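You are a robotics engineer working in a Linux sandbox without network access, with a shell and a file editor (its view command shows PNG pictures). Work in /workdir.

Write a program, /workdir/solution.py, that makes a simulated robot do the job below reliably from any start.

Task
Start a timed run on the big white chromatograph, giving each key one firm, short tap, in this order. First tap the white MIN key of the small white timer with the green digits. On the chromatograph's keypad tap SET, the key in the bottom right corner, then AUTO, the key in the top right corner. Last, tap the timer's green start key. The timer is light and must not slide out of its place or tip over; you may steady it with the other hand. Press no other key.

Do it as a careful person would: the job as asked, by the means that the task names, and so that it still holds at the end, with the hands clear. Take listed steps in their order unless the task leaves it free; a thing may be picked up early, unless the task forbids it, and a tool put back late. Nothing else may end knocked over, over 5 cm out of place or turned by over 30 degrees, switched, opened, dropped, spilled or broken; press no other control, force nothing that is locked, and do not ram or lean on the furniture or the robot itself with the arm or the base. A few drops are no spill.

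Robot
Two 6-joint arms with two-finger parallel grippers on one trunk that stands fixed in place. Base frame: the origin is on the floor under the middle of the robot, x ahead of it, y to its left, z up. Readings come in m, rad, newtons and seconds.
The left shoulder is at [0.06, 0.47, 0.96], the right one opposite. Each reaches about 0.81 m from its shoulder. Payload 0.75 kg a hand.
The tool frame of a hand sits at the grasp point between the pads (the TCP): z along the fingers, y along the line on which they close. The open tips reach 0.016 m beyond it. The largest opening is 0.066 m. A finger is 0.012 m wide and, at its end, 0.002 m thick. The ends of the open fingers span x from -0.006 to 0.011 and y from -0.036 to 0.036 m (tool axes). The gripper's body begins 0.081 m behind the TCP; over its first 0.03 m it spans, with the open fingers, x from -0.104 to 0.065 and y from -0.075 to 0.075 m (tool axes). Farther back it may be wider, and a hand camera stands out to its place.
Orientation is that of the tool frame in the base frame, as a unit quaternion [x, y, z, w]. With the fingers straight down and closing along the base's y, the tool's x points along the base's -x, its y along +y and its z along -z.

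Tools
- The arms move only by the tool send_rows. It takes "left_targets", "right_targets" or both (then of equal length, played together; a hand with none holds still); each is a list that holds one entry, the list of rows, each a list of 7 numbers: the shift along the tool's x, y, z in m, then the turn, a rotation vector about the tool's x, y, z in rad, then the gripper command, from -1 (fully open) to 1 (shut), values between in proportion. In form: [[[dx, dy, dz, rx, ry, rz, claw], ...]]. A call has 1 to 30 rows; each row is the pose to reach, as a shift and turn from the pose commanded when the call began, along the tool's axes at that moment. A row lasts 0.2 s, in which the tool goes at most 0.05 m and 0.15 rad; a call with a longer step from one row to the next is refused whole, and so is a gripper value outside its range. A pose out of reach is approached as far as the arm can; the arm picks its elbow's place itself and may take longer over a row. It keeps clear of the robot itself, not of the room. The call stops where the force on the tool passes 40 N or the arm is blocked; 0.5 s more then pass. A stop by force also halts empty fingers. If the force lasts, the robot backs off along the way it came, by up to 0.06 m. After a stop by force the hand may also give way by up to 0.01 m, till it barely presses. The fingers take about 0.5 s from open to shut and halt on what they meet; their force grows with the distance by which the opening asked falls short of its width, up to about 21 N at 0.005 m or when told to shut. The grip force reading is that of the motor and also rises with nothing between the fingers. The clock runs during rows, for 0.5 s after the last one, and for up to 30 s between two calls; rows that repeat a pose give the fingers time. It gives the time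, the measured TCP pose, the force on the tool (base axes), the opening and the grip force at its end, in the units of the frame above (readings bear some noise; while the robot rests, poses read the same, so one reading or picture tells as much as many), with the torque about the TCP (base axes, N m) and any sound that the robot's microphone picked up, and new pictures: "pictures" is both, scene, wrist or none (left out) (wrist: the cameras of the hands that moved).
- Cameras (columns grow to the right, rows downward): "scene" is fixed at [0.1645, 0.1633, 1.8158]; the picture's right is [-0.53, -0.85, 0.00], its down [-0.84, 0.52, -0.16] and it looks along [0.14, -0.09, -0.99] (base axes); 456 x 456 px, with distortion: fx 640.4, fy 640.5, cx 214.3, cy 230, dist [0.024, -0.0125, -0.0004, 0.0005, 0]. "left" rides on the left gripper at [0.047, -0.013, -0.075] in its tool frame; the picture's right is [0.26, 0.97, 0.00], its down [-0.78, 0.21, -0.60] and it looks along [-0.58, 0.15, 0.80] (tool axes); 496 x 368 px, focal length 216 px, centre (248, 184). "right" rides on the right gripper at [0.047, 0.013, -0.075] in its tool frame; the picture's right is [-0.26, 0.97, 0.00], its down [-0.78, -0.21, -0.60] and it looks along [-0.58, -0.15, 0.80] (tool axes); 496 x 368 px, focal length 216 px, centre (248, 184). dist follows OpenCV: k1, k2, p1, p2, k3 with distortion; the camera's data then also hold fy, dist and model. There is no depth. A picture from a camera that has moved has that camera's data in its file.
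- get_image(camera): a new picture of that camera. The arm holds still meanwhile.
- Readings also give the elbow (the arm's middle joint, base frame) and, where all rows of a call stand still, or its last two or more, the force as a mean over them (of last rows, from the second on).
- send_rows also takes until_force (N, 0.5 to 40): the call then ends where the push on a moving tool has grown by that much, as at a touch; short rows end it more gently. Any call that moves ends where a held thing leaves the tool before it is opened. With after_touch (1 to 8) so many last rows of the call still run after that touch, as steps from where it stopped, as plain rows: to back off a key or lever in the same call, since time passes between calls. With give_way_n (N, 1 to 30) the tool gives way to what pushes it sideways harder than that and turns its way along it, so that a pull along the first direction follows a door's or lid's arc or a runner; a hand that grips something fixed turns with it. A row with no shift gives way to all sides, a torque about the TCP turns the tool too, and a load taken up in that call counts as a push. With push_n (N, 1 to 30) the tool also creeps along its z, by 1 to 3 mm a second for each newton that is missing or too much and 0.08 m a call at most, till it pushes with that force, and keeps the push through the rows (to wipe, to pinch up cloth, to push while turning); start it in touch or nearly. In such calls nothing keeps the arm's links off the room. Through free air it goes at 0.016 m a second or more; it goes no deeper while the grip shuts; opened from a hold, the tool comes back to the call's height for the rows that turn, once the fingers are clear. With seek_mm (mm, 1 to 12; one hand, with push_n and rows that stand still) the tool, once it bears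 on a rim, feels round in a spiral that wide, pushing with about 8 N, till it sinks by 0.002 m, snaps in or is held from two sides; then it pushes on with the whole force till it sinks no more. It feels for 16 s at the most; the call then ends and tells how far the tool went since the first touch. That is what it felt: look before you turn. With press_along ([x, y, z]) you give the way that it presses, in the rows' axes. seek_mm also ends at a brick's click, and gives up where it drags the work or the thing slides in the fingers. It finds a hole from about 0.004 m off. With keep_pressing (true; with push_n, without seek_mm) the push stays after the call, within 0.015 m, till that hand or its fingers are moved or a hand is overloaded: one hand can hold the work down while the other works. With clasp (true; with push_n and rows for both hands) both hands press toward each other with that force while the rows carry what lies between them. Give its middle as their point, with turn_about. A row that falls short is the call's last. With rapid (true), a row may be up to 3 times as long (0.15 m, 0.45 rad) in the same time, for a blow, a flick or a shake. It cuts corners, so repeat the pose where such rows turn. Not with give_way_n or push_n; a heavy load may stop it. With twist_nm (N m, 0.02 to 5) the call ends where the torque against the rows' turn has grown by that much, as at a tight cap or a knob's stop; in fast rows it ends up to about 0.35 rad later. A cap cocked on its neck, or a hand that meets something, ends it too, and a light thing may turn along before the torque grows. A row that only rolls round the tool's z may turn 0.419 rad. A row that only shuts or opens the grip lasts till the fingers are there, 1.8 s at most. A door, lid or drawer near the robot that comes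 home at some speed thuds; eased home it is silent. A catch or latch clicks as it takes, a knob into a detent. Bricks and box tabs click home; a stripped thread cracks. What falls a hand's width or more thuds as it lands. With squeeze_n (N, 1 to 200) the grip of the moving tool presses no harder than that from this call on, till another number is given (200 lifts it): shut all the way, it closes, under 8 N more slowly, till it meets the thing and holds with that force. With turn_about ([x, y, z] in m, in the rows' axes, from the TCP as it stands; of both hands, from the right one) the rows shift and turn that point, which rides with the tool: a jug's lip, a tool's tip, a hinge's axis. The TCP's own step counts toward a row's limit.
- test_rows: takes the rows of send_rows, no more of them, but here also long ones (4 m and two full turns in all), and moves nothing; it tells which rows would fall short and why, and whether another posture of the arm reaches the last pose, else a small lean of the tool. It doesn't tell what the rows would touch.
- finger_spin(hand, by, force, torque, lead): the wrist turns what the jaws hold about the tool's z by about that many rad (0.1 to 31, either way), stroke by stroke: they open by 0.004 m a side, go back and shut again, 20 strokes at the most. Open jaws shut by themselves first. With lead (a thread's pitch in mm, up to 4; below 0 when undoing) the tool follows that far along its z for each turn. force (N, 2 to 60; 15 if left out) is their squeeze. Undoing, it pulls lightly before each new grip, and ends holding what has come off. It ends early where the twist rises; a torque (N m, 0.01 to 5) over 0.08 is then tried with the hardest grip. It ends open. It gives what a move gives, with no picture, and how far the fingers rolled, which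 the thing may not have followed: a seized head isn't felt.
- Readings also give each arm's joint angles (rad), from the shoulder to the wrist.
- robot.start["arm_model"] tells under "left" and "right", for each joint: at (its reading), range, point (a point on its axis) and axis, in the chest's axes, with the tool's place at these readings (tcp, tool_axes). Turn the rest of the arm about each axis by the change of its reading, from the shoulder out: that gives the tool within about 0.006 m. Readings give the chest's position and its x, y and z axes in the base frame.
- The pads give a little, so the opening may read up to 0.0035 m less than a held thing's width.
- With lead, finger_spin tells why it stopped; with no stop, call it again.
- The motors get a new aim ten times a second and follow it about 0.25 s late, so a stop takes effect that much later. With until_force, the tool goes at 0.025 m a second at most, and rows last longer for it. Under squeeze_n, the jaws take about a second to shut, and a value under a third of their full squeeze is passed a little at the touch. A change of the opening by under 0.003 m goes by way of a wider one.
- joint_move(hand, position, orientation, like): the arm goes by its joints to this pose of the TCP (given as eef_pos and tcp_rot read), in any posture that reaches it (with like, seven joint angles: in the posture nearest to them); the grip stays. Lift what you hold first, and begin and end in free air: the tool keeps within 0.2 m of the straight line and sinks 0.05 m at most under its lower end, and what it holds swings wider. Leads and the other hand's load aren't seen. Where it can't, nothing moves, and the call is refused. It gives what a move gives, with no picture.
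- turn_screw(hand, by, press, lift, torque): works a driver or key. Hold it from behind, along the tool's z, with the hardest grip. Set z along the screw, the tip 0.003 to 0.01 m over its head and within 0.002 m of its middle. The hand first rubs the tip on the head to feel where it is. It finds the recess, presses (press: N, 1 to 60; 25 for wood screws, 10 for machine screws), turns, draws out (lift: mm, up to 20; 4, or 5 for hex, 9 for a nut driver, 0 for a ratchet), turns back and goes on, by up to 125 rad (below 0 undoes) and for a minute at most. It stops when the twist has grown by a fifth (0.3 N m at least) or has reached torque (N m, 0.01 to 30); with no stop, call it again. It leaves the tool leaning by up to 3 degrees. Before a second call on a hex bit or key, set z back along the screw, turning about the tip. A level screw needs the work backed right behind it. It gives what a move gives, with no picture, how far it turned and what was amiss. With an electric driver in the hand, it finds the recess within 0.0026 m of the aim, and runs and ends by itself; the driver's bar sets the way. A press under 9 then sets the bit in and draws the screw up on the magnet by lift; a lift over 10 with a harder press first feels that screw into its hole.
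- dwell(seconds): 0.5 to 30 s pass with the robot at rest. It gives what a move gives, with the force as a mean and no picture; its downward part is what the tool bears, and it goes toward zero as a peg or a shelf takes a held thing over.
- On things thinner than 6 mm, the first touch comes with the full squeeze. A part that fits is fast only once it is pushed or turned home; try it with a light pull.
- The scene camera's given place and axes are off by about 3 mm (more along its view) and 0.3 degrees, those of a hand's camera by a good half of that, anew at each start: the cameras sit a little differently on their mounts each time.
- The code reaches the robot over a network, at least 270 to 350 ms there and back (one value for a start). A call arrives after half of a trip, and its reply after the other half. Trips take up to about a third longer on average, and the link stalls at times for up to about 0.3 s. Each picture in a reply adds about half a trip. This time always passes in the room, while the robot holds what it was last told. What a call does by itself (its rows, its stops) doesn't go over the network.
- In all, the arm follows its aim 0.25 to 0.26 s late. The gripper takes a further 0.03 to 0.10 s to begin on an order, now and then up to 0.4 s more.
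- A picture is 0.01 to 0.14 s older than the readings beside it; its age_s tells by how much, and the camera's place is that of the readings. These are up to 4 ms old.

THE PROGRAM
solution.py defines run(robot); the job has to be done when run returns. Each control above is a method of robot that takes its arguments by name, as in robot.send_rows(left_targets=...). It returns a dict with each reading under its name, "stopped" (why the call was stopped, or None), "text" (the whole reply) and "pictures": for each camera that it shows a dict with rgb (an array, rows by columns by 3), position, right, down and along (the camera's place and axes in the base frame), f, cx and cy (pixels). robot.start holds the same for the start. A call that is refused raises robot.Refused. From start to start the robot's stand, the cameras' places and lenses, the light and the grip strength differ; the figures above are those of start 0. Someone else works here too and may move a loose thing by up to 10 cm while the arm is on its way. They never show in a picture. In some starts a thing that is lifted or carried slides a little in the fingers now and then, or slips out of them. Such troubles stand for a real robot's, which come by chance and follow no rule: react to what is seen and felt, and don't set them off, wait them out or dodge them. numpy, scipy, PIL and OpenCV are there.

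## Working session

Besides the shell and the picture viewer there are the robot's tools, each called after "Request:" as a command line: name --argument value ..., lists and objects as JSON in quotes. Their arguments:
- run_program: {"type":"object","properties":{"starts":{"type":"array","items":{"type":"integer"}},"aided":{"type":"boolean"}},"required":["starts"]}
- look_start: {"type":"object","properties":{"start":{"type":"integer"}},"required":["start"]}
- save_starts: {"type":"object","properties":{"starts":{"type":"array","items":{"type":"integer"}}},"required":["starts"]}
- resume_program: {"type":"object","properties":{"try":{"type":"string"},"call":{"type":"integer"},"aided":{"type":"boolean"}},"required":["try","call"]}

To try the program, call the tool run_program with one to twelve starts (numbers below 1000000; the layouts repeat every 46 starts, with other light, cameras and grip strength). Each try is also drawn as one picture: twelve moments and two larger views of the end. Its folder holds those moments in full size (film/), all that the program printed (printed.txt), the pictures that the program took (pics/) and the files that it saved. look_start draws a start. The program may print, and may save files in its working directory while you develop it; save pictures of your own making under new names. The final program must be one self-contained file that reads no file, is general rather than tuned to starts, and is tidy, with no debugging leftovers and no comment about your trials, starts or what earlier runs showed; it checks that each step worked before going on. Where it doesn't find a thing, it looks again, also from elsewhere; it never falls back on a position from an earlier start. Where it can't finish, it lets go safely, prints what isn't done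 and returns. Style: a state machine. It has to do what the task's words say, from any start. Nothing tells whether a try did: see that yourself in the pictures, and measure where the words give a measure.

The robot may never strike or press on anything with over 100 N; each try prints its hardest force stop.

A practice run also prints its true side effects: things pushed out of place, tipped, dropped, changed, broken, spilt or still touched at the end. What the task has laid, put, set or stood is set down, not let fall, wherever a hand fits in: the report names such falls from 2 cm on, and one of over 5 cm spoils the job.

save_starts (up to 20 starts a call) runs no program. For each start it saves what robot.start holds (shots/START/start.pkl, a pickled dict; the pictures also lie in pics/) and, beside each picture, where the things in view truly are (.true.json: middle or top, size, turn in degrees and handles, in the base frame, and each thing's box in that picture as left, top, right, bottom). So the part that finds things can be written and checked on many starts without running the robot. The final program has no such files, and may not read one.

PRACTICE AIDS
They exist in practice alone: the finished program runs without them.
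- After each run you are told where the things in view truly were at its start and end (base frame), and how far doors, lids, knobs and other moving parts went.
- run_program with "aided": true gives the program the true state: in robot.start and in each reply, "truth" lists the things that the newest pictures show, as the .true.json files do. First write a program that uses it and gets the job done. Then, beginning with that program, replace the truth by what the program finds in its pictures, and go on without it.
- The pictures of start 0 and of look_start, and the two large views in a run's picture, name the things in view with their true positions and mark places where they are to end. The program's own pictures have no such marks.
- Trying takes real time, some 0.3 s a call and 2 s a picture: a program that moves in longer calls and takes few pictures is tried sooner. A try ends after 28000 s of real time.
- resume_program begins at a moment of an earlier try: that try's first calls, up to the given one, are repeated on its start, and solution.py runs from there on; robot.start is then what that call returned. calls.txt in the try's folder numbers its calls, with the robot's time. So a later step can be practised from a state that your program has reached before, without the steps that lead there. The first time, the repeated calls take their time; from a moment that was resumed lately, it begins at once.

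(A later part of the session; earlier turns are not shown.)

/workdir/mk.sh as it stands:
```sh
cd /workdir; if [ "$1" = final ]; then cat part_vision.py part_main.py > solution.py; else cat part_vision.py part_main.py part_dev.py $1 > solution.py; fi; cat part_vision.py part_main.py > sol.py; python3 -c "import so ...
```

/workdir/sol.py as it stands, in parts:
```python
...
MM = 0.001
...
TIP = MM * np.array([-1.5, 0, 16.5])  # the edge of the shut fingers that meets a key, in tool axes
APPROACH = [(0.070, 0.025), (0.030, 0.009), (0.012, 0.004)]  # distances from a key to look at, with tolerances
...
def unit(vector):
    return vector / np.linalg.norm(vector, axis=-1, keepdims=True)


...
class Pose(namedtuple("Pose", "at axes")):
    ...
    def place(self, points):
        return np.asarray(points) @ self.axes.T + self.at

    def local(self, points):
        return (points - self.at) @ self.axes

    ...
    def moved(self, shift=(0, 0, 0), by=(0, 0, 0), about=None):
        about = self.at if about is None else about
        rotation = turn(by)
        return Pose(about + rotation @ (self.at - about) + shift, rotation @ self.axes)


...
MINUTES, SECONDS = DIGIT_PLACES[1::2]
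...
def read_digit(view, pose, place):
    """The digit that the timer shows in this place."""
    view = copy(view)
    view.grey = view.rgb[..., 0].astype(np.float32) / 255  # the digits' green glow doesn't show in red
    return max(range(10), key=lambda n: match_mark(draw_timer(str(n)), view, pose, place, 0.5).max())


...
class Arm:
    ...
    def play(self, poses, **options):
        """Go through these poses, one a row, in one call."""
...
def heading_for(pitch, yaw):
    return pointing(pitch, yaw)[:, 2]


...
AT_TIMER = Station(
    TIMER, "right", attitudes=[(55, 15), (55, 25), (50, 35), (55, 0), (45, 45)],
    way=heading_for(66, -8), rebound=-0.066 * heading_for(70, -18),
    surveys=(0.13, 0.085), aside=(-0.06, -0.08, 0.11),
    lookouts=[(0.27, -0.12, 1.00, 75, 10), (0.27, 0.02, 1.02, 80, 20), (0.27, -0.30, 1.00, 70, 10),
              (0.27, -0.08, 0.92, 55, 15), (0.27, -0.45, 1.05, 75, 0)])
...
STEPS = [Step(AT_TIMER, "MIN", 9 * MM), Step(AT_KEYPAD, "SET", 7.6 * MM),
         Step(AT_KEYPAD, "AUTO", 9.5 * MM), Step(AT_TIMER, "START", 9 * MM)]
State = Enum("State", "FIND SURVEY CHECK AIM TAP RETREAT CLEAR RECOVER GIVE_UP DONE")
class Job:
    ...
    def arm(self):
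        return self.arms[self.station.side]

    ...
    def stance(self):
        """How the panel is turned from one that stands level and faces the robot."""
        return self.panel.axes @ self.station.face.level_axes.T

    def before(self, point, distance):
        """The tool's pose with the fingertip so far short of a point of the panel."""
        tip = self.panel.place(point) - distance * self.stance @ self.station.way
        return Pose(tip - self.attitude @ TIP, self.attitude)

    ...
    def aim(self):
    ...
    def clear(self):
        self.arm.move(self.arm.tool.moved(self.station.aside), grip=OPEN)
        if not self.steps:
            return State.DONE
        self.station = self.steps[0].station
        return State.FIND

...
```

```bash
cd /workdir && grep -l "push_n\|until_force\|give_way" runs/*/solution.py; for f in x1.py x2.py x3.py x4.py x5.py x6.py; do echo "== $f"; grep -n "play\|P=\|P\.update\|print" $f | cut -c1-260; done; python3 - <<'E'
import pickle
L=pickle.load(open('runs/032_start101/log.pkl','rb'))
for n,k,o in L:
    if k.get('rapid'): print(o['text'][:900]);break
E
```

```text
== x1.py
3:    np.set_printoptions(precision=1,suppress=True,linewidth=200)
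18:                o=j.arm.play([B(d) for d in p]);t1=tip()
20:                o2=j.arm.play([B(60)],rapid=True) if m=='z' else j.arm.play([B(d) for d in ([15,30] if m=='x' else [p[-1]+1,30])],rapid=True)
26:    except Exception: print(_tb.format_exc()[-300:])
== x2.py
24:                o=j.arm.play([B(d) for d in p]);now=T(o).get('now');o2=j.arm.play(out);co=C(o2)
25:            else: o=o2=j.arm.play([B(d) for d in p]+out)
28:    except Exception: print(_tb.format_exc()[-200:])
== x3.py
22:            o=j.arm.play([B(d) for d in p],rapid=True)
25:    except Exception: print(_tb.format_exc()[-200:])
== x4.py
18:            P=dict(way=rng.uniform(56,78),a=rng.uniform(-3.5,0.5),b=rng.uniform(-9,-5),ow=rng.uniform(35,95),ol=rng.uniform(40,100),up=rng.uniform(-1,3),pitch=rng.uniform(50,66))
23:            o=j.arm.play([j.before(k,P['a']*MM),j.before(k,P['b']*MM),j.before(k,0).moved(-P['ol']*MM*pointing(P['ow'],0)[:,2])],rapid=True)
25:            res.append(dict(P=P,c=C(o),stop=o['stopped'],d=d,tip=tip,at=T(r.log[-1][2]).get('centre')));del r.log[:-1]
26:    except Exception: print(_tb.format_exc()[-200:])
== x5.py
2:def play2(self, poses, scales, **options):
33:            P=dict(way=rng.uniform(56,72),a=rng.uniform(-4,2),b=rng.uniform(-7,-3.5),sl=rng.uniform(-.9,1),ow=rng.uniform(35,80),ol=rng.uniform(50,78),oy=rng.uniform(-20,40),wy=rng.uniform(-20,30))
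38:            o=play2(j.arm,[j.before(k,P['a']*MM),j.before(k,P['b']*MM),j.before(k,P['b']*MM),j.before(k,0).moved(-P['ol']*MM*pointing(P['ow'],P['oy'])[:,2])],[1,1,np.array([1,P['sl'],1,1,1,1]),1],rapid=True)
40:            res.append(dict(P=P,c=C(o),stop=o['stopped'],d=d,im=im,tip=tip,at=T(r.log[-1][2]).get('centre')));del r.log[:-1]
41:    except Exception: print(_tb.format_exc()[-200:])
== x6.py
2:def play2(self, poses, scales, **options):
33:            P=dict(way=rng.uniform(54,70),a=rng.uniform(-4,0),b=rng.uniform(-9.5,-6),ow=rng.uniform(52,80),ol=rng.uniform(62,80),oy=rng.uniform(-60,5),wy=rng.uniform(-35,15))
38:            o=j.arm.play([j.before(k,P['a']*MM),j.before(k,P['b']*MM),j.before(k,0).moved(-P['ol']*MM*pointing(P['ow'],P['oy'])[:,2])],rapid=True)
40:            res.append(dict(P=P,c=C(o),stop=o['stopped'],d=d,im=im,tip=tip,at=T(r.log[-1][2]).get('centre')));del r.log[:-1]
41:    except Exception: print(_tb.format_exc()[-200:])
time: 21.0
left_eef_pos: [0.2961, 0.2959, 1.1812]
left_tcp_rot: [0.0, 1.0, 0.002, -0.004]
left_contact_force: [-0.2, -0.4, -1.1]
left_wrist_torque: [0.04, -0.05, 0.03]
left_opening: 0.066
left_grasp_force: 0.0
left_joint angles: [0.634, -0.136, 0.0, 1.311, 0.003, 1.976, 0.635]
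left_elbow: [0.0749, 0.4589, 1.2649]
right_eef_pos: [0.4667, 0.0181, 0.8184]
right_tcp_rot: [-0.156, 0.947, 0.042, 0.278]
right_contact_force: [12.1, 19.4, -4.1]
right_wrist_torque: [0.18, -0.15, 0.13]
right_opening: 0.0
right_grasp_force: 25.7
right_joint angles: [0.981, 0.89, 0.0, 1.077, -0.501, 0.773, 0.946]
right_elbow: [0.21, -0.245, 1.1021]
right joints allow a turn about the tool's z of: [2.094, -4.014]
chest position: [0.0, 0.0, 0.9601]
chest axes: [[1.0, 0.0, 0.0], [0.0, 1.0, 0.0], [0.0, 0.0, 1.0]]
heard: click, click
```

```bash
cd /workdir && cat x1.py x2.py x3.py | cut -c1-330; for r in 008 009 010 011; do cat runs/${r}_*/printed.txt | cut -c1-700 | head -8; done
```

```text
def run(robot):
    np.set_printoptions(precision=1,suppress=True,linewidth=200)
    r=_Rec(robot);res=[]
    INS={'probe':[5,1,-1],'a':[3,-5,-5],'b':[4,-1,-4],'c':[5,1,-1.5,-3,-4],'d':[4,-1,-3],'e':[-4]}
    seed=int(abs(robot.start['pictures']['scene']['position'][0])*1e4)
    try:
        j=Job(r)
        for kn in ('timer min key','set key on the white chromatograph','auto key on the white chromatograph'):
            st=j.steps[0][0];timer=st is AT_TIMER
            j.station=st._replace(way=(pointing(57,0) if timer else pointing(0,0))[:,2]);j.find();j.survey()
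            key=j.station.face.keys[j.steps[0][1]];B=lambda d:j.before(key,d*MM)
            def T(o): return ([t for t in o.get('truth') or [] if t['name']==kn] or [{}])[0]
            for n,(name,p) in enumerate(INS.items()):
                j.aim();j.attitude=j.arm.tool.axes
                tip=lambda:((j.panel.local(j.arm.tool.place(TIP))-key)*1000).round(1)
                t0=tip()
                o=j.arm.play([B(d) for d in p]);t1=tip()
                m='xyz'[(n+seed)%3]
                o2=j.arm.play([B(60)],rapid=True) if m=='z' else j.arm.play([B(d) for d in ([15,30] if m=='x' else [p[-1]+1,30])],rapid=True)
                d=None
                if timer: j.arm.move(j.before((0,0,0),0.09),grip=OPEN);j.follow_panel(15,DEG,3);d=read_timer(j.arm.view,j.panel)
                res.append(dict(key=kn[:9],i=name,o=m,ci=(o.get('heard') or '').count('click'),co=(o2.get('heard') or '').count('click'),now=T(o).get('now'),stop=(o['stopped'],o2['stopped']),d=d,t0=t0,t1=t1,at=T(r.log[-1][2]).get('centre')))
            j.retreat();j.steps.pop(0)
            if timer: j.clear()
    except Exception: print(_tb.format_exc()[-300:])
    finally: _pk.dump(r.log,open('log.pkl','wb'));_pk.dump(res,open('res.pkl','wb'))

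def run(robot):
    r=_Rec(robot);res=[]
    PROF={'A':(45,[-5,-5],1),'B':(57,[-5,-5],1),'C':(68,[-5,-5],1),'D':(45,[4,0,-2,-4,-4],1),'E':(57,[5,-10],0),'F':(68,[5,-10],0),'G':(45,[5,-10],0)}
    seed=int(abs(robot.start['pictures']['scene']['position'][0])*1e4)
    try:
        j=Job(r);kn='timer min key'
        j.find();j.survey()
        key=TIMER.keys['MIN'];B=lambda d:j.before(key,d*MM)
        APPROACH[:]=APPROACH[1:]
        def T(o): return ([t for t in o.get('truth') or [] if t['name']==kn] or [{}])[0]
        def C(o): return (o.get('heard') or '').count('click')
        def look():
            j.station=AT_TIMER
            j.arm.move(j.before(key+[.015,0,0],0.075),grip=OPEN);j.follow_panel(15,3*DEG,3)
            return read_minutes(j.arm.view,j.panel),j.arm.view.flatten(j.panel,-11,-20,22,18,0)[0]
        look()
        for n in range(42):
            name=list(PROF)[(n+seed)%len(PROF)];way,p,split=PROF[name]
            j.station=AT_TIMER._replace(way=pointing(way,0)[:,2])
            j.aim();j.attitude=j.arm.tool.axes
            out=[B(d).moved(by=-0.05*UP,about=j.arm.shoulder) for d in (p[-1]+3,15)];now=co=None
            if split:
                o=j.arm.play([B(d) for d in p]);now=T(o).get('now');o2=j.arm.play(out);co=C(o2)
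            else: o=o2=j.arm.play([B(d) for d in p]+out)
            d,im=look()
            res.append(dict(p=name,c=C(o),co=co,now=now,stop=o['stopped'] or o2['stopped'],d=d,im=im,at=T(r.log[-1][2]).get('centre')))
    except Exception: print(_tb.format_exc()[-200:])
    finally: _pk.dump(res,open('res.pkl','wb'))

def run(robot):
    r=_Rec(robot);res=[]
    PROF={'A':(68,[-1,-7,60]),'B':(68,[0,-9,60]),'C':(68,[-9,60]),'D':(62,[-1,-8,60])}
    seed=int(abs(robot.start['pictures']['scene']['position'][0])*1e4)
    try:
        j=Job(r);kn='timer min key'
        j.find();j.survey()
        key=TIMER.keys['MIN'];B=lambda d:j.before(key,d*MM)
        APPROACH[:]=APPROACH[1:]
        def T(o): return ([t for t in o.get('truth') or [] if t['name']==kn] or [{}])[0]
        def C(o): return (o.get('heard') or '').count('click')
        def look():
            j.station=AT_TIMER
            j.arm.move(j.before(key+[.015,0,0],0.075),grip=OPEN);j.follow_panel(15,3*DEG,3)
            return read_minutes(j.arm.view,j.panel),j.arm.view.flatten(j.panel,-11,-20,22,18,0)[0]
        look()
        for n in range(40):
            name=list(PROF)[(n+seed)%len(PROF)];way,p=PROF[name]
            j.station=AT_TIMER._replace(way=pointing(way,0)[:,2])
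            j.aim();j.attitude=j.arm.tool.axes
            o=j.arm.play([B(d) for d in p],rapid=True)
            d,im=look()
            res.append(dict(p=name,c=C(o),co=0,now=None,stop=o['stopped'],d=d,im=im,at=T(r.log[-1][2]).get('centre')))
    except Exception: print(_tb.format_exc()[-200:])
    finally: _pk.dump(res,open('res.pkl','wb'))
digits 0000
TAP MIN click None 13.5
digits 0100
TAP SET click, click None 39.0
TAP AUTO click None 51.7
digits 0200
TAP START click, click None 68.1
digits 0057
[[3, -5, -5], [15, 30]] click None [0.002] [-17.8, -21.1, 9.2] click None 0100 [[0.502, 0.0, 0.738]]
[[3, -5, -5], [15, 30]] click None [0.002] [-16.9, -20.1, 9.2] None None 0200 [[0.502, 0.001, 0.738]]
[[3, -3, -3], [15, 30]] click None [0.0016] [-15.7, -19.1, 7.2] click None 0300 [[0.502, 0.001, 0.738]]
[[3, -5, 15, 30]] None None 0300 [[0.502, 0.001, 0.738]]
[[3, -5, 15, 30]] None None 0300 [[0.502, 0.001, 0.738]]
[[3, -5, -5, 15, 30]] click, click None 0400 [[0.502, 0.001, 0.738]]
[[3, -5, -5, -5, -5, 15, 30]] click, click None 0500 [[0.503, 0.001, 0.738]]
[[3, -1, -5, 15, 30]] click None 0600 [[0.503, 0.001, 0.738]]

IN 0 7 8 7 11 14* 15 16 20 
OUT 20 20 20 20 20 20 20 19 19 18 17 16 17* 16 16* 16 14 12 11 9 
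IN 8 6 5 0 0 0 0 0 0 0 0 0 0 0 0 0 0 0 0 0 0 0 0 0 0 0 9 10 11 11 
OUT 11 11 11 11 9 7 4 
IN 3 3 2 2 2 2 2 2 2 2 2 3 2 2 2 3 3 3 2 2 3 2 2 2 2 2 2 1 1 1 
OUT 0
0300
ttr(s._r,n)(**k);s.log.append((n,k,o));return o
           ~~~~~~~~~~~~^^
Refused: row 2 steps farther than a row can; nothing moved
```

```bash
cd /workdir && cat res4.py; python3 res4.py 020 021
```

```text
import pickle,sys,glob,numpy as np
from scipy.optimize import minimize
A=[]
for f in sorted(sum((glob.glob(f'runs/{a}_*/res.pkl') for a in sys.argv[1:]),[])):
    R=pickle.load(open(f,'rb'));d0=0
    for i,r in enumerate(R):
        r['inc']=(r['d']-d0)%10;d0=r['d'];r['P']['n']=i;A.append(r)
    print(f.split('/')[1],len(R),'clicks',np.bincount([r['c'] for r in R]),'counts',np.bincount([r['inc'] for r in R]),'stops',sum(bool(r['stop']) for r in R),'x',[round((r['at'][0]-R[0]['at'][0])*1000) for r in R[::10] if r['at'] and R[0]['at']])
names=list(A[0]['P']);X=np.array([[r['P'][n] for n in names] for r in A]);Z=(X-X.mean(0))/(X.std(0)+1e-9)
def fit(y,m=None):
    m=np.ones(len(y),bool) if m is None else m
    Z1=np.c_[np.ones(m.sum()),Z[m]];y=y[m]
    w=minimize(lambda w:np.sum(np.logaddexp(0,Z1@w)-y*(Z1@w))+.1*w[1:]@w[1:],np.zeros(Z1.shape[1])).x
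    p=1/(1+np.exp(-Z1@w));se=np.sqrt(np.diag(np.linalg.inv(Z1.T@(Z1*(p*(1-p))[:,None])+.2*np.eye(len(w)))))
    return '%d/%d '%(y.sum(),len(y))+' '.join(f'{n}:{a:+.2f}({s:.2f})' for n,a,s in zip(['0']+names,w,se))
c=np.array([r['c'] for r in A]);inc=np.array([r['inc'] for r in A])
print('miss',fit(inc==0));print('2click',fit(c>1,inc>0));print('2count',fit(inc>1,inc>0))
for k,n in enumerate(names):
    q=np.quantile(X[:,k],[0,.25,.5,.75,1]);print(n,' | '.join('%.1f: m%d c%d d%d'%((q[i]+q[i+1])/2,(inc[m]==0).sum(),(c[m]>1).sum(),(inc[m]>1).sum()) for i in range(4) for m in [(X[:,k]>=q[i])&(X[:,k]<=q[i+1])]))Traceback (most recent call last):
  File "/workdir/res4.py", line 7, in <module>
    r['inc']=(r['d']-d0)%10;d0=r['d'];r['P']['n']=i;A.append(r)
              ~^^^^^
KeyError: 'd'
```

```bash
cd /workdir && python3 res4.py 021; tail -32 runs/003_start0/solution.py | cut -c1-250; cat runs/003_start0/printed.txt runs/004_start1/printed.txt | cut -c1-200| head -30; tail -25 runs/010_start0/solution.py | cut -c1-250
```

```text
021_start10 92 clicks [ 3 68 20  1] counts [ 1 91] stops 2 x [0, 3, 5, 7, 9, 14, 17, 19, 20, 20]
021_start17 92 clicks [ 1 68 20  3] counts [ 0 82  2  4  0  0  0  0  0  4] stops 2 x [0, 4, 5, 6, 7, 7, 8, 9, 10, 12]
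021_start22 92 clicks [ 0 70 20  1  1] counts [ 0 88  4] stops 5 x [0, 5, 6, 6, 8, 9, 11, 13, 14, 16]
021_start25 92 clicks [ 1 77 13  1] counts [ 0 89  3] stops 2 x [0, 3, 5, 5, 6, 7, 9, 10, 11, 12]
021_start26 92 clicks [ 0 61 30  1] counts [ 0 91  1] stops 1 x [0, 3, 4, 5, 6, 7, 8, 9, 11, 11]
021_start27 92 clicks [ 0 56 31  5] counts [ 0 88  2  1  0  0  0  0  0  1] stops 0 x [0, 3, 4, 6, 7, 10, 11, 12, 13, 14]
miss 1/552 0:-11.17(1.87) way:+1.64(1.41) wy:-1.47(1.44) depth:-0.94(1.09) step:+0.64(1.21) ow:-0.53(1.38) oy:-0.05(1.22) ol:-1.71(1.38) n:-1.27(1.49)
2click 147/551 0:-1.09(0.10) way:+0.46(0.10) wy:-0.01(0.10) depth:-0.00(0.10) step:+0.01(0.10) ow:-0.13(0.10) oy:-0.03(0.10) ol:+0.15(0.10) n:+0.34(0.10)
2count 22/551 0:-3.61(0.30) way:-0.81(0.27) wy:+0.05(0.22) depth:-0.40(0.23) step:+0.03(0.22) ow:-0.14(0.23) oy:-0.19(0.23) ol:+0.21(0.22) n:+0.01(0.23)
way 57.6: m0 c25 d11 | 60.9: m0 c29 d7 | 64.6: m0 c35 d2 | 68.3: m1 c58 d2
wy -16.9: m1 c36 d3 | -10.8: m0 c37 d9 | -4.5: m0 c36 d4 | 2.0: m0 c38 d6
depth 7.9: m0 c36 d8 | 8.8: m1 c39 d7 | 9.7: m0 c36 d5 | 10.5: m0 c36 d2
step 4.6: m0 c32 d7 | 5.8: m0 c39 d3 | 7.1: m1 c39 d4 | 8.4: m0 c37 d8
ow 60.5: m0 c40 d5 | 65.2: m1 c40 d9 | 70.1: m0 c33 d3 | 75.2: m0 c34 d5
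oy -30.1: m0 c42 d6 | -21.0: m0 c35 d7 | -12.5: m1 c34 d5 | -4.1: m0 c36 d4
ol 60.4: m1 c33 d3 | 65.0: m0 c38 d6 | 69.2: m0 c40 d5 | 73.5: m0 c36 d8
n 11.4: m1 c28 d4 | 34.1: m0 c25 d8 | 56.9: m0 c47 d5 | 79.6: m0 c47 d5
    def go(s,h,p,R,pictures='none',step=0.03,hold=1):
        r=s.rows(h,np.array(p),R,step);r+=[r[-1]]*hold
        o=s.call('send_rows',**{h+'_targets':[r]},pictures=pictures)
        q,Q=s.pose(h)
        print(len(s.log)-1,h,'t',o['time'],'err',(q-p)*1000,np.degrees(Rot.from_matrix(Q@R.T).as_rotvec()),'F',o[h+'_contact_force'],'q',o[h+'_joint angles'],o['stopped'])
        return o
    def save(s):
        pickle.dump(s.log,open('log.pkl','wb'))
def run(robot):
    x=X(robot)
    try:
        x.grip={'left':1,'right':1}
        S=np.array(x.T['auto key on the white chromatograph']['centre'])
        M=np.array(x.T['timer min key']['centre'])
        R=tool_rot(60,15)
        o=x.go('right',M+[-0.12,-0.03,0.2],R,'both')
        print(o['text']);print(o.keys())
        x.go('right',M+[0,-0.03,0]-R[:,2]*0.10,R,'wrist')
        x.go('right',M-R[:,2]*0.06,R,'wrist')
        x.go('right',M-R[:,2]*0.04,R,'both')
        x.go('right',M+[-0.12,-0.1,0.2],R)
        R=tool_rot(28,-20)
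        p,Q=x.pose('left')
        x.go('left',[0.28,p[1],p[2]],Q)
        x.go('left',S+[-0.12,0.08,-0.05],R,'both')
        x.go('left',S-R[:,2]*0.07,R,'wrist')
        x.go('left',S-R[:,2]*0.04,R,'both')
        x.go('left',S-R[:,2]*0.07,R)
        S=S-[0,0,0.18]
        x.go('left',S-R[:,2]*0.07,R,'wrist')
        x.go('left',S-R[:,2]*0.04,R,'both')
    finally: x.save()
1 right t 2.3 err [-0.8  1.7  9.6] [ 0.6414 -0.2028  0.0353] F [1.6, 3.2, 6.7] q [1.077, 0.443, 0.0, 1.417, -0.463, 0.946, 1.026] None
time: 2.3
left_eef_pos: [0.3321, 0.3318, 1.1492]
left_tcp_rot: [0.001, 1.0, 0.002, -0.003]
left_contact_force: [-0.7, 0.5, -1.2]
left_wrist_torque: [0.08, -0.04, 0.03]
left_opening: 0.066
left_grasp_force: 0.0
left_joint angles: [0.469, -0.134, 0.0, 1.422, 0.0, 1.861, 0.468]
left_elbow: [0.0768, 0.462, 1.2651]
right_eef_pos: [0.3802, -0.0283, 0.9476]
right_tcp_rot: [-0.125, 0.957, 0.039, 0.259]
right_contact_force: [1.6, 3.2, 6.7]
right_wrist_torque: [-0.24, 0.22, -0.15]
right_opening: 0.0
right_grasp_force: 15.8
right_joint angles: [1.077, 0.443, 0.0, 1.417, -0.463, 0.946, 1.026]
right_elbow: [0.147, -0.3091, 1.2049]
right joints allow a turn about the tool's z of: [1.92, -4.014]
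chest position: [-0.0, 0.0, 0.96]
chest axes: [[1.0, 0.0, 0.0], [0.0, 1.0, 0.0], [0.0, 0.0, 1.0]]
dict_keys(['stopped', 'text', 'time', 'left_eef_pos', 'left_tcp_rot', 'left_contact_force', 'left_wrist_torque', 'left_opening', 'left_grasp_force', 'left_joint angles', 'left_elbow', 'right_eef_pos',
2 right t 4.9 err [-2.7037 -3.559  -6.3025] [-0.704   0.4615 -0.1802] F [-10.9, -13.8, 4.1] q [0.935, 0.71, 0.0, 1.408, -0.52, 0.682, 1.023] None
3 right t 6.5 err [ 2.7778 -0.2354  0.3385] [ 0.2579 -0.0001 -0.4182] F [-13.6, -18.8, 4.8] q [0.941, 0.902, 0.0, 1.138, -0.485, 0.737, 0.988] None
4 right t 8.0 err [-2.4815  1.2764 -0.841 ] [-0.1126 -0.0787  0.5544] F [-13.4, -17.8, 5.4] q [0.937, 0.958, 0.0, 1.093, -0.487, 0.728, 0.974] None
5 right t 11.1 err [  3.8  -0.2 -11.3] [-0.6894  0.3516 -0.184 ] F [9.7, 14.5, -3.3] q [0.986, 0.297, 0.0, 1.719, -0.487, 0.794, 1.011] None
6 left t 12.5 err [ 3.8 -1.5 -3.3] [0.2302 0.5723 0.2299] F [10.7, -5.3, 7.4] q [0.557, -0.267, 0.0, 1.566, 0.002, 1.861, 0.559] None
7 left t 15.6 err [-1.2 -0.1  9.3] [-0.7345 -0.9557 -0.0948] F [2.1, 1.8, 6.9] q [1.033, -0.417, 0.0, 2.683, -1.742, 0.604, 2.133] None
8 left t 17.8 err [-3.121  1.861 -5.763] [ 0.6146 -0.0958 -0.052 ] F [-7.4, 6.3, -2.4] q [0.942, -0.279, 0.0, 2.285, -1.326, 0.538, 1.588] None
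9 left t 19.5 err [0.488  0.5206 0.0211] [0.1192 0.1513 0.1674] F [-8.7, 6.8, -0.6] q [0.88, -0.18, 0.0, 2.22, -1.396, 0.473, 1.646] None
    try:
        j=Job(r)
        for kn in ('timer min key','set key on the white chromatograph'):
            j.station=j.steps[0][0];j.find();j.survey()
            key=j.station.face.keys[j.steps[0][1]];B=lambda d:j.before(key,d*MM)
            def now(o): return ''.join('%d'%round(t.get('now')*1e4) for t in o.get('truth') or [] if t['name']==kn)
            j.aim();j.attitude=j.arm.tool.axes;out=[]
            o=j.arm.play([B(6),B(1)],'wrist');h=j.arm.side
            w=j.arm.tool.axes.T@j.stance@j.station.way
            def step(d):
                o=r.send_rows(**{h+'_targets':[[[*(w*d*MM),0,0,0,1]]]},pictures='wrist')
                out.append(now(o)+'*'*(o.get('heard') or '').count('click'));j.arm.take_readings(o);return int(now(o))
            for top,low in ((20,9),(20,5),(20,0)):
                out.append('\nIN')
                for i in range(30):
                    if step(.6)>=top: break
                out.append('\nOUT')
                for i in range(30):
                    if step(-.6)<=low: break
            print(*out)
            j.retreat()
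            if j.station is AT_TIMER: print(read_timer(j.arm.view,j.panel))
            j.steps.pop(0);j.clear()
    except Exception: print(out,_tb.format_exc())
    finally: _pk.dump(r.log,open('log.pkl','wb'))
```

```bash
cd /workdir && python3 - <<'E'
import pickle,glob,numpy as np
A=[]
for f in sorted(glob.glob('runs/021_*/res.pkl')):
    R=pickle.load(open(f,'rb'));d0=0
    for i,r in enumerate(R): r['inc']=(r['d']-d0)%10;d0=r['d'];r['n']=i;A.append(r)
print('double',[(round(r['P']['way']),round(r['P']['depth'],1),r['c'],r['n'],bool(r['stop'])) for r in A if r['inc']==2])
print('stop',[(round(r['P']['way']),round(r['P']['depth'],1),round(r['P']['step'],1),r['c'],r['inc']) for r in A if r['stop']])
print('c0',[(round(r['P']['way']),round(r['P']['depth'],1),round(r['P']['step'],1),r['c'],r['inc']) for r in A if r['c']==0])
E
cat > x12.py <<'E'

def _hook(j,r):
    rng=np.random.default_rng(int(abs(r.start['pictures']['scene']['position'][0])*1e6))
    j.steps=[STEPS[0]]*60
    res=[];aim=j.aim;P={}
    def am():
        P.update(mode=len(res)%2,way=rng.uniform(45,68),F=rng.uniform(1.5,7),s=rng.uniform(1,4),N=int(rng.integers(4,8)))
        j.station=AT_TIMER._replace(way=heading_for(P['way'],-4))
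        j.steps=[s._replace(station=j.station) for s in j.steps]
        return aim()
    def tp():
        j.attitude=j.arm.tool.axes;a=j.arm;t0=r.log[-1][2]['time'];f0=r.log[-1][2]['right_contact_force']
        back=.036*unit(j.stance@j.station.rebound)
        if P['mode']:
            ps=[j.before(j.key,d*MM) for d in np.arange(8,-9,-P['s'])]
            o=a.play(ps+[ps[-1].moved(back)],until_force=P['F'],after_touch=1)
        else:
            p=j.before(j.key,8*MM)
            o=a.play([p]*P['N']+[p.moved(back),p.moved(2*back)],push_n=P['F'],press_along=((j.stance@j.station.way)@a.tool.axes).tolist())
        j.taps+=1
        res.append(dict(P=dict(P),c=(o.get('heard') or '').count('click'),stop=o['stopped'],text=o['text'],dt=o['time']-t0,f0=f0,tip=(j.panel.local(a.tool.place(TIP))-j.key)/MM));del r.log[20:-1];return State.RETREAT
    def tk():
        res[-1].update(d=read_digit(j.arm.view,j.panel,MINUTES),at=([t for t in r.log[-1][2].get('truth') or [] if t['name']=='timer min key'] or [{}])[0].get('centre'));_pk.dump(res,open('res.pkl','wb'));r.short.clear();return True
    j.tap=tp;j.tap_took=tk;j.aim=am;del APPROACH[0]
E
sh mk.sh x12.py
```

```text
double [(56, 8.3, 1, 30, False), (61, 9.2, 2, 60, True), (58, 9.5, 3, 49, True), (61, 9.5, 1, 72, False), (57, 7.5, 2, 75, False), (56, 8.9, 2, 87, False), (56, 8.5, 3, 15, True), (69, 7.8, 2, 23, False), (60, 10.0, 2, 56, True), (59, 8.5, 1, 2, False), (58, 9.0, 1, 57, False), (64, 9.6, 1, 68, False)]
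stop [(66, 10.8, 6.2, 1, 1), (57, 10.5, 5.5, 3, 1), (61, 9.2, 4.3, 2, 2), (59, 10.6, 4.2, 2, 1), (58, 9.5, 5.3, 3, 2), (64, 10.7, 7.1, 4, 1), (65, 9.7, 7.2, 1, 1), (63, 8.6, 4.2, 1, 1), (69, 10.7, 5.2, 1, 1), (56, 8.5, 4.3, 3, 2), (60, 10.0, 7.4, 2, 2), (58, 10.7, 5.0, 3, 1)]
c0 [(58, 8.2, 8.9, 0, 1), (70, 8.5, 7.5, 0, 0), (68, 7.5, 8.3, 0, 1), (65, 7.9, 7.7, 0, 1), (67, 7.7, 8.8, 0, 1)]
```

Request:
run_program --starts '[101,102,106]' --aided true

```text
start 101: the program ran to its end; ended at 98 s after 50 calls; force stops 0; side effects: none; picture: runs/033_start101/film.png
truly, at the start (base frame, m): timer min key middle [0.501, 0.0, 0.738], slid to -0.0 (shut 0.0, open 0.002); set key on the white chromatograph middle [0.432, 0.188, 0.837], slid to -0.0 (shut 0.0, open 0.002); auto key on the white chromatograph middle [0.432, 0.188, 1.017], slid to -0.0 (shut 0.0, open 0.002); timer start key middle [0.501, -0.03, 0.738], slid to -0.0 (shut 0.0, open 0.002); start key on the white chromatograph middle [0.432, 0.28, 1.017], slid to -0.0 (shut 0.0, open 0.002); stop key on the white chromatograph middle [0.432, 0.234, 1.017], slid to -0.0 (shut 0.0, open 0.002); wash vial middle [0.505, 0.2, 1.223], turned -91.0 degrees; heat key on the white chromatograph middle [0.432, 0.28, 0.981], slid to -0.0 (shut 0.0, open 0.002); cool key on the white chromatograph middle [0.432, 0.234, 0.981], slid to -0.0 (shut 0.0, open 0.002); sampler carousel middle [0.54, 0.235, 1.214], turned to 0.0 degrees (shut 0.0, open 360.0); disc tray middle [0.502, -0.573, 1.04], slid to 0.0 (shut 0.0, open 0.145); ignite key on the white chromatograph middle [0.432, 0.188, 0.981], slid to -0.0 (shut 0.0, open 0.002); seven key on the white chromatograph middle [0.432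, 0.28, 0.945], slid to -0.0 (shut 0.0, open 0.002); eight key on the white chromatograph middle [0.432, 0.234, 0.945], slid to -0.0 (shut 0.0, open 0.002); nine key on the white chromatograph middle [0.432, 0.188, 0.945], slid to -0.0 (shut 0.0, open 0.002); wash vial middle [0.575, 0.2, 1.223], turned -104.0 degrees
truly, at the end (base frame, m): timer min key middle [0.501, 0.0, 0.738], slid to -0.0 (shut 0.0, open 0.002); set key on the white chromatograph middle [0.432, 0.188, 0.837], slid to -0.0 (shut 0.0, open 0.002); auto key on the white chromatograph middle [0.432, 0.188, 1.017], slid to -0.0 (shut 0.0, open 0.002); timer start key middle [0.501, -0.03, 0.738], slid to -0.0 (shut 0.0, open 0.002); bench timer middle [0.525, -0.03, 0.737], turned -90.0 degrees; timer clear key middle [0.501, -0.06, 0.738], slid to -0.0 (shut 0.0, open 0.002); left fn key on the keyboard middle [0.603, 0.049, 0.728], slid to -0.0 (shut 0.0, open 0.003); space key on the keyboard middle [0.601, -0.061, 0.728], slid to -0.0 (shut 0.0, open 0.003); left ctrl key on the keyboard middle [0.603, 0.078, 0.728], slid to -0.0 (shut 0.0, open 0.003); x key on the keyboard middle [0.623, 0.016, 0.728], slid to -0.0 (shut 0.0, open 0.003); c key on the keyboard middle [0.622, -0.005, 0.728], slid to -0.0 (shut 0.0, open 0.003); v key on the keyboard middle [0.622, -0.025, 0.728], slid to -0.0 (shut 0.0, open 0.003); b key on the keyboard middle [0.621, -0.046, 0.728], slid to -0.0 (shut 0.0, open 0.003); three key on the white chromatograph middle [0.432, 0.188, 0.873], slid to -0.0 (shut 0.0, open 0.002); n key on the keyboard middle [0.621, -0.066, 0.728], slid to -0.0 (shut 0.0, open 0.003); d key on the keyboard middle [0.643, 0.005, 0.728], slid to -0.0 (shut 0.0, open 0.003)
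truly, parts that move: timer min key slides from 0 (shut) to 2 (open) mm: -0 at the start, -0 to -0 on the way, -0 at the end; set key on the white chromatograph slides from 0 (shut) to 2 (open) mm: -0 at the start, -0 to -0 on the way, -0 at the end; auto key on the white chromatograph slides from 0 (shut) to 2 (open) mm: -0 at the start, -0 to -0 on the way, -0 at the end; timer start key slides from 0 (shut) to 2 (open) mm: -0 at the start, -0 to -0 on the way, -0 at the end; start key on the white chromatograph slides from 0 (shut) to 2 (open) mm: -0 at the start, -0 to -0 on the way, -0 at the end; stop key on the white chromatograph slides from 0 (shut) to 2 (open) mm: -0 at the start, -0 to -0 on the way, -0 at the end; heat key on the white chromatograph slides from 0 (shut) to 2 (open) mm: -0 at the start, -0 to -0 on the way, -0 at the end; cool key on the white chromatograph slides from 0 (shut) to 2 (open) mm: -0 at the start, -0 to -0 on the way, -0 at the end
TAP: row 8 steps farther than a row can; nothing moved
TAP: row 8 steps farther than a row can; nothing moved
TAP: row 6 steps farther than a row can; nothing moved
TAP: row 6 steps farther than a row can; nothing moved
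TAP: row 5 steps farther than a row can; nothing moved
TAP: row 8 steps farther than a row can; nothing moved
TAP: row 7 steps farther than a row can; nothing moved
Not done: MIN on the timer, MIN on the timer, MIN on the timer, MIN on the timer, MIN on the timer, MIN on the timer, MIN on the timer, MIN on the timer, MIN on the timer, MIN on the timer, MIN on the timer, MIN on the timer, MIN on the timer, MIN on the timer, MIN on the timer, MIN on the timer, MIN on the timer, MIN on the timer, MIN on the timer, MIN on the timer, MIN on the timer, MIN on the timer, MIN on the timer, MIN on the timer, MIN on the timer, MIN on the timer, MIN on the timer, MIN on the timer, MIN on the timer, MIN on the timer, MIN on the timer, MIN on the timer, MIN on the timer, MIN on the timer, MIN on the timer, MIN on the timer, MIN on the timer, MIN on the timer, MIN on the timer, MIN on the timer, MIN on the timer, MIN on the timer, MIN on the timer, MIN on the timer, MIN on the timer, MIN on the timer, MIN on the timer, MIN on the timer, MIN on the timer, MIN on the timer, MIN on the timer, MIN on the timer, MIN on the timer, MIN on the timer, MIN on the timer, MIN on the timer, MIN on the timer, MIN on the timer, MIN on the timer, MIN on the timer
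0

start 102: the program ran to its end; ended at 102 s after 48 calls; force stops 0; side effects: none; picture: runs/033_start102/film.png
truly, at the start (base frame, m): timer min key middle [0.551, -0.05, 0.738], slid to -0.0 (shut 0.0, open 0.002); set key on the white chromatograph middle [0.482, 0.138, 0.837], slid to -0.0 (shut 0.0, open 0.002); auto key on the white chromatograph middle [0.482, 0.138, 1.017], slid to -0.0 (shut 0.0, open 0.002); timer start key middle [0.551, -0.08, 0.738], slid to -0.0 (shut 0.0, open 0.002); stop key on the white chromatograph middle [0.482, 0.184, 1.017], slid to -0.0 (shut 0.0, open 0.002); start key on the white chromatograph middle [0.482, 0.23, 1.017], slid to -0.0 (shut 0.0, open 0.002); cool key on the white chromatograph middle [0.482, 0.184, 0.981], slid to -0.0 (shut 0.0, open 0.002); ignite key on the white chromatograph middle [0.482, 0.138, 0.981], slid to -0.0 (shut 0.0, open 0.002); heat key on the white chromatograph middle [0.482, 0.23, 0.981], slid to -0.0 (shut 0.0, open 0.002); eight key on the white chromatograph middle [0.482, 0.184, 0.945], slid to -0.0 (shut 0.0, open 0.002); nine key on the white chromatograph middle [0.482, 0.138, 0.945], slid to -0.0 (shut 0.0, open 0.002); seven key on the white chromatograph middle [0.482, 0.23, 0.945], slid to -0.0 (shut 0.0, open 0.002); wash vial middle [0.555, 0.15, 1.223], turned -91.0 degrees; five key on the white chromatograph middle [0.482, 0.184, 0.909], slid to -0.0 (shut 0.0, open 0.002); six key on the white chromatograph middle [0.482, 0.138, 0.909], slid to -0.0 (shut 0.0, open 0.002); four key on the white chromatograph middle [0.482, 0.23, 0.909], slid to -0.0 (shut 0.0, open 0.002)
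truly, at the end (base frame, m): timer min key middle [0.551, -0.05, 0.738], slid to -0.0 (shut 0.0, open 0.002); set key on the white chromatograph middle [0.482, 0.138, 0.837], slid to -0.0 (shut 0.0, open 0.002); auto key on the white chromatograph middle [0.482, 0.138, 1.017], slid to -0.0 (shut 0.0, open 0.002); timer start key middle [0.551, -0.08, 0.738], slid to -0.0 (shut 0.0, open 0.002); bench timer middle [0.575, -0.08, 0.737], turned -90.0 degrees; timer clear key middle [0.551, -0.11, 0.738], slid to -0.0 (shut 0.0, open 0.002); left alt key on the keyboard middle [0.652, -0.026, 0.728], slid to -0.0 (shut 0.0, open 0.003); left fn key on the keyboard middle [0.653, -0.001, 0.728], slid to -0.0 (shut 0.0, open 0.003); space key on the keyboard middle [0.651, -0.111, 0.728], slid to -0.0 (shut 0.0, open 0.003); left ctrl key on the keyboard middle [0.653, 0.028, 0.728], slid to -0.0 (shut 0.0, open 0.003); x key on the keyboard middle [0.673, -0.034, 0.728], slid to -0.0 (shut 0.0, open 0.003); c key on the keyboard middle [0.672, -0.055, 0.728], slid to -0.0 (shut 0.0, open 0.003); z key on the keyboard middle [0.673, -0.014, 0.728], slid to -0.0 (shut 0.0, open 0.003); v key on the keyboard middle [0.672, -0.075, 0.728], slid to -0.0 (shut 0.0, open 0.003); b key on the keyboard middle [0.671, -0.096, 0.728], slid to -0.0 (shut 0.0, open 0.003); three key on the white chromatograph middle [0.482, 0.138, 0.873], slid to -0.0 (shut 0.0, open 0.002)
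truly, parts that move: timer min key slides from 0 (shut) to 2 (open) mm: -0 at the start, -0 to -0 on the way, -0 at the end; set key on the white chromatograph slides from 0 (shut) to 2 (open) mm: -0 at the start, -0 to -0 on the way, -0 at the end; auto key on the white chromatograph slides from 0 (shut) to 2 (open) mm: -0 at the start, -0 to -0 on the way, -0 at the end; timer start key slides from 0 (shut) to 2 (open) mm: -0 at the start, -0 to -0 on the way, -0 at the end; stop key on the white chromatograph slides from 0 (shut) to 2 (open) mm: -0 at the start, -0 to -0 on the way, -0 at the end; start key on the white chromatograph slides from 0 (shut) to 2 (open) mm: -0 at the start, -0 to -0 on the way, -0 at the end; cool key on the white chromatograph slides from 0 (shut) to 2 (open) mm: -0 at the start, -0 to -0 on the way, -0 at the end; ignite key on the white chromatograph slides from 0 (shut) to 2 (open) mm: -0 at the start, -0 to -0 on the way, -0 at the end
TAP: row 7 steps farther than a row can; nothing moved
TAP: row 6 steps farther than a row can; nothing moved
TAP: row 8 steps farther than a row can; nothing moved
TAP: row 8 steps farther than a row can; nothing moved
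TAP: row 6 steps farther than a row can; nothing moved
TAP: row 8 steps farther than a row can; nothing moved
TAP: row 7 steps farther than a row can; nothing moved
Not done: MIN on the timer, MIN on the timer, MIN on the timer, MIN on the timer, MIN on the timer, MIN on the timer, MIN on the timer, MIN on the timer, MIN on the timer, MIN on the timer, MIN on the timer, MIN on the timer, MIN on the timer, MIN on the timer, MIN on the timer, MIN on the timer, MIN on the timer, MIN on the timer, MIN on the timer, MIN on the timer, MIN on the timer, MIN on the timer, MIN on the timer, MIN on the timer, MIN on the timer, MIN on the timer, MIN on the timer, MIN on the timer, MIN on the timer, MIN on the timer, MIN on the timer, MIN on the timer, MIN on the timer, MIN on the timer, MIN on the timer, MIN on the timer, MIN on the timer, MIN on the timer, MIN on the timer, MIN on the timer, MIN on the timer, MIN on the timer, MIN on the timer, MIN on the timer, MIN on the timer, MIN on the timer, MIN on the timer, MIN on the timer, MIN on the timer, MIN on the timer, MIN on the timer, MIN on the timer, MIN on the timer, MIN on the timer, MIN on the timer, MIN on the timer, MIN on the timer, MIN on the timer, MIN on the timer, MIN on the timer
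0

start 106: the program ran to its end; ended at 95 s after 48 calls; force stops 0; side effects: none; picture: runs/033_start106/film.png
truly, at the start (base frame, m): timer min key middle [0.501, -0.05, 0.738], slid to -0.0 (shut 0.0, open 0.002); set key on the white chromatograph middle [0.432, 0.138, 0.837], slid to -0.0 (shut 0.0, open 0.002); auto key on the white chromatograph middle [0.432, 0.138, 1.017], slid to -0.0 (shut 0.0, open 0.002); timer start key middle [0.501, -0.08, 0.738], slid to -0.0 (shut 0.0, open 0.002); stop key on the white chromatograph middle [0.432, 0.184, 1.017], slid to -0.0 (shut 0.0, open 0.002); start key on the white chromatograph middle [0.432, 0.23, 1.017], slid to -0.0 (shut 0.0, open 0.002); cool key on the white chromatograph middle [0.432, 0.184, 0.981], slid to -0.0 (shut 0.0, open 0.002); heat key on the white chromatograph middle [0.432, 0.23, 0.981], slid to -0.0 (shut 0.0, open 0.002); ignite key on the white chromatograph middle [0.432, 0.138, 0.981], slid to -0.0 (shut 0.0, open 0.002); eight key on the white chromatograph middle [0.432, 0.184, 0.945], slid to -0.0 (shut 0.0, open 0.002); seven key on the white chromatograph middle [0.432, 0.23, 0.945], slid to -0.0 (shut 0.0, open 0.002); nine key on the white chromatograph middle [0.432, 0.138, 0.945], slid to -0.0 (shut 0.0, open 0.002); five key on the white chromatograph middle [0.432, 0.184, 0.909], slid to -0.0 (shut 0.0, open 0.002); four key on the white chromatograph middle [0.432, 0.23, 0.909], slid to -0.0 (shut 0.0, open 0.002); six key on the white chromatograph middle [0.432, 0.138, 0.909], slid to -0.0 (shut 0.0, open 0.002); sampler carousel middle [0.54, 0.185, 1.214], turned to 0.0 degrees (shut 0.0, open 360.0)
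truly, at the end (base frame, m): timer min key middle [0.501, -0.05, 0.738], slid to -0.0 (shut 0.0, open 0.002); set key on the white chromatograph middle [0.432, 0.138, 0.837], slid to -0.0 (shut 0.0, open 0.002); auto key on the white chromatograph middle [0.432, 0.138, 1.017], slid to -0.0 (shut 0.0, open 0.002); timer start key middle [0.501, -0.08, 0.738], slid to -0.0 (shut 0.0, open 0.002); bench timer middle [0.525, -0.08, 0.737], turned -90.0 degrees; timer clear key middle [0.501, -0.11, 0.738], slid to -0.0 (shut 0.0, open 0.002); left alt key on the keyboard middle [0.602, -0.026, 0.728], slid to -0.0 (shut 0.0, open 0.003); left fn key on the keyboard middle [0.603, -0.001, 0.728], slid to -0.0 (shut 0.0, open 0.003); space key on the keyboard middle [0.601, -0.111, 0.728], slid to -0.0 (shut 0.0, open 0.003); left ctrl key on the keyboard middle [0.603, 0.028, 0.728], slid to -0.0 (shut 0.0, open 0.003); c key on the keyboard middle [0.622, -0.055, 0.728], slid to -0.0 (shut 0.0, open 0.003); x key on the keyboard middle [0.623, -0.034, 0.728], slid to -0.0 (shut 0.0, open 0.003); z key on the keyboard middle [0.623, -0.014, 0.728], slid to -0.0 (shut 0.0, open 0.003); b key on the keyboard middle [0.621, -0.096, 0.728], slid to -0.0 (shut 0.0, open 0.003); stop key on the white chromatograph middle [0.432, 0.184, 1.017], slid to -0.0 (shut 0.0, open 0.002); start key on the white chromatograph middle [0.432, 0.23, 1.017], slid to -0.0 (shut 0.0, open 0.002)
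truly, parts that move: timer min key slides from 0 (shut) to 2 (open) mm: -0 at the start, -0 to -0 on the way, -0 at the end; set key on the white chromatograph slides from 0 (shut) to 2 (open) mm: -0 at the start, -0 to -0 on the way, -0 at the end; auto key on the white chromatograph slides from 0 (shut) to 2 (open) mm: -0 at the start, -0 to -0 on the way, -0 at the end; timer start key slides from 0 (shut) to 2 (open) mm: -0 at the start, -0 to -0 on the way, -0 at the end; stop key on the white chromatograph slides from 0 (shut) to 2 (open) mm: -0 at the start, -0 to -0 on the way, -0 at the end; start key on the white chromatograph slides from 0 (shut) to 2 (open) mm: -0 at the start, -0 to -0 on the way, -0 at the end; cool key on the white chromatograph slides from 0 (shut) to 2 (open) mm: -0 at the start, -0 to -0 on the way, -0 at the end; heat key on the white chromatograph slides from 0 (shut) to 2 (open) mm: -0 at the start, -0 to -0 on the way, -0 at the end
TAP: row 7 steps farther than a row can; nothing moved
TAP: row 6 steps farther than a row can; nothing moved
TAP: row 5 steps farther than a row can; nothing moved
TAP: row 7 steps farther than a row can; nothing moved
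TAP: row 7 steps farther than a row can; nothing moved
TAP: row 8 steps farther than a row can; nothing moved
TAP: row 8 steps farther than a row can; nothing moved
Not done: MIN on the timer, MIN on the timer, MIN on the timer, MIN on the timer, MIN on the timer, MIN on the timer, MIN on the timer, MIN on the timer, MIN on the timer, MIN on the timer, MIN on the timer, MIN on the timer, MIN on the timer, MIN on the timer, MIN on the timer, MIN on the timer, MIN on the timer, MIN on the timer, MIN on the timer, MIN on the timer, MIN on the timer, MIN on the timer, MIN on the timer, MIN on the timer, MIN on the timer, MIN on the timer, MIN on the timer, MIN on the timer, MIN on the timer, MIN on the timer, MIN on the timer, MIN on the timer, MIN on the timer, MIN on the timer, MIN on the timer, MIN on the timer, MIN on the timer, MIN on the timer, MIN on the timer, MIN on the timer, MIN on the timer, MIN on the timer, MIN on the timer, MIN on the timer, MIN on the timer, MIN on the timer, MIN on the timer, MIN on the timer, MIN on the timer, MIN on the timer, MIN on the timer, MIN on the timer, MIN on the timer, MIN on the timer, MIN on the timer, MIN on the timer, MIN on the timer, MIN on the timer, MIN on the timer, MIN on the timer
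0
```

```bash
cd /workdir && sed -i 's/back=.036/back=.022/; s/j.tap=tp;j.tap_took=tk/j.give_up=lambda:State.DONE;j.tap=tp;j.tap_took=tk/' x12.py && sh mk.sh x12.py
```

```text
(no output)
```

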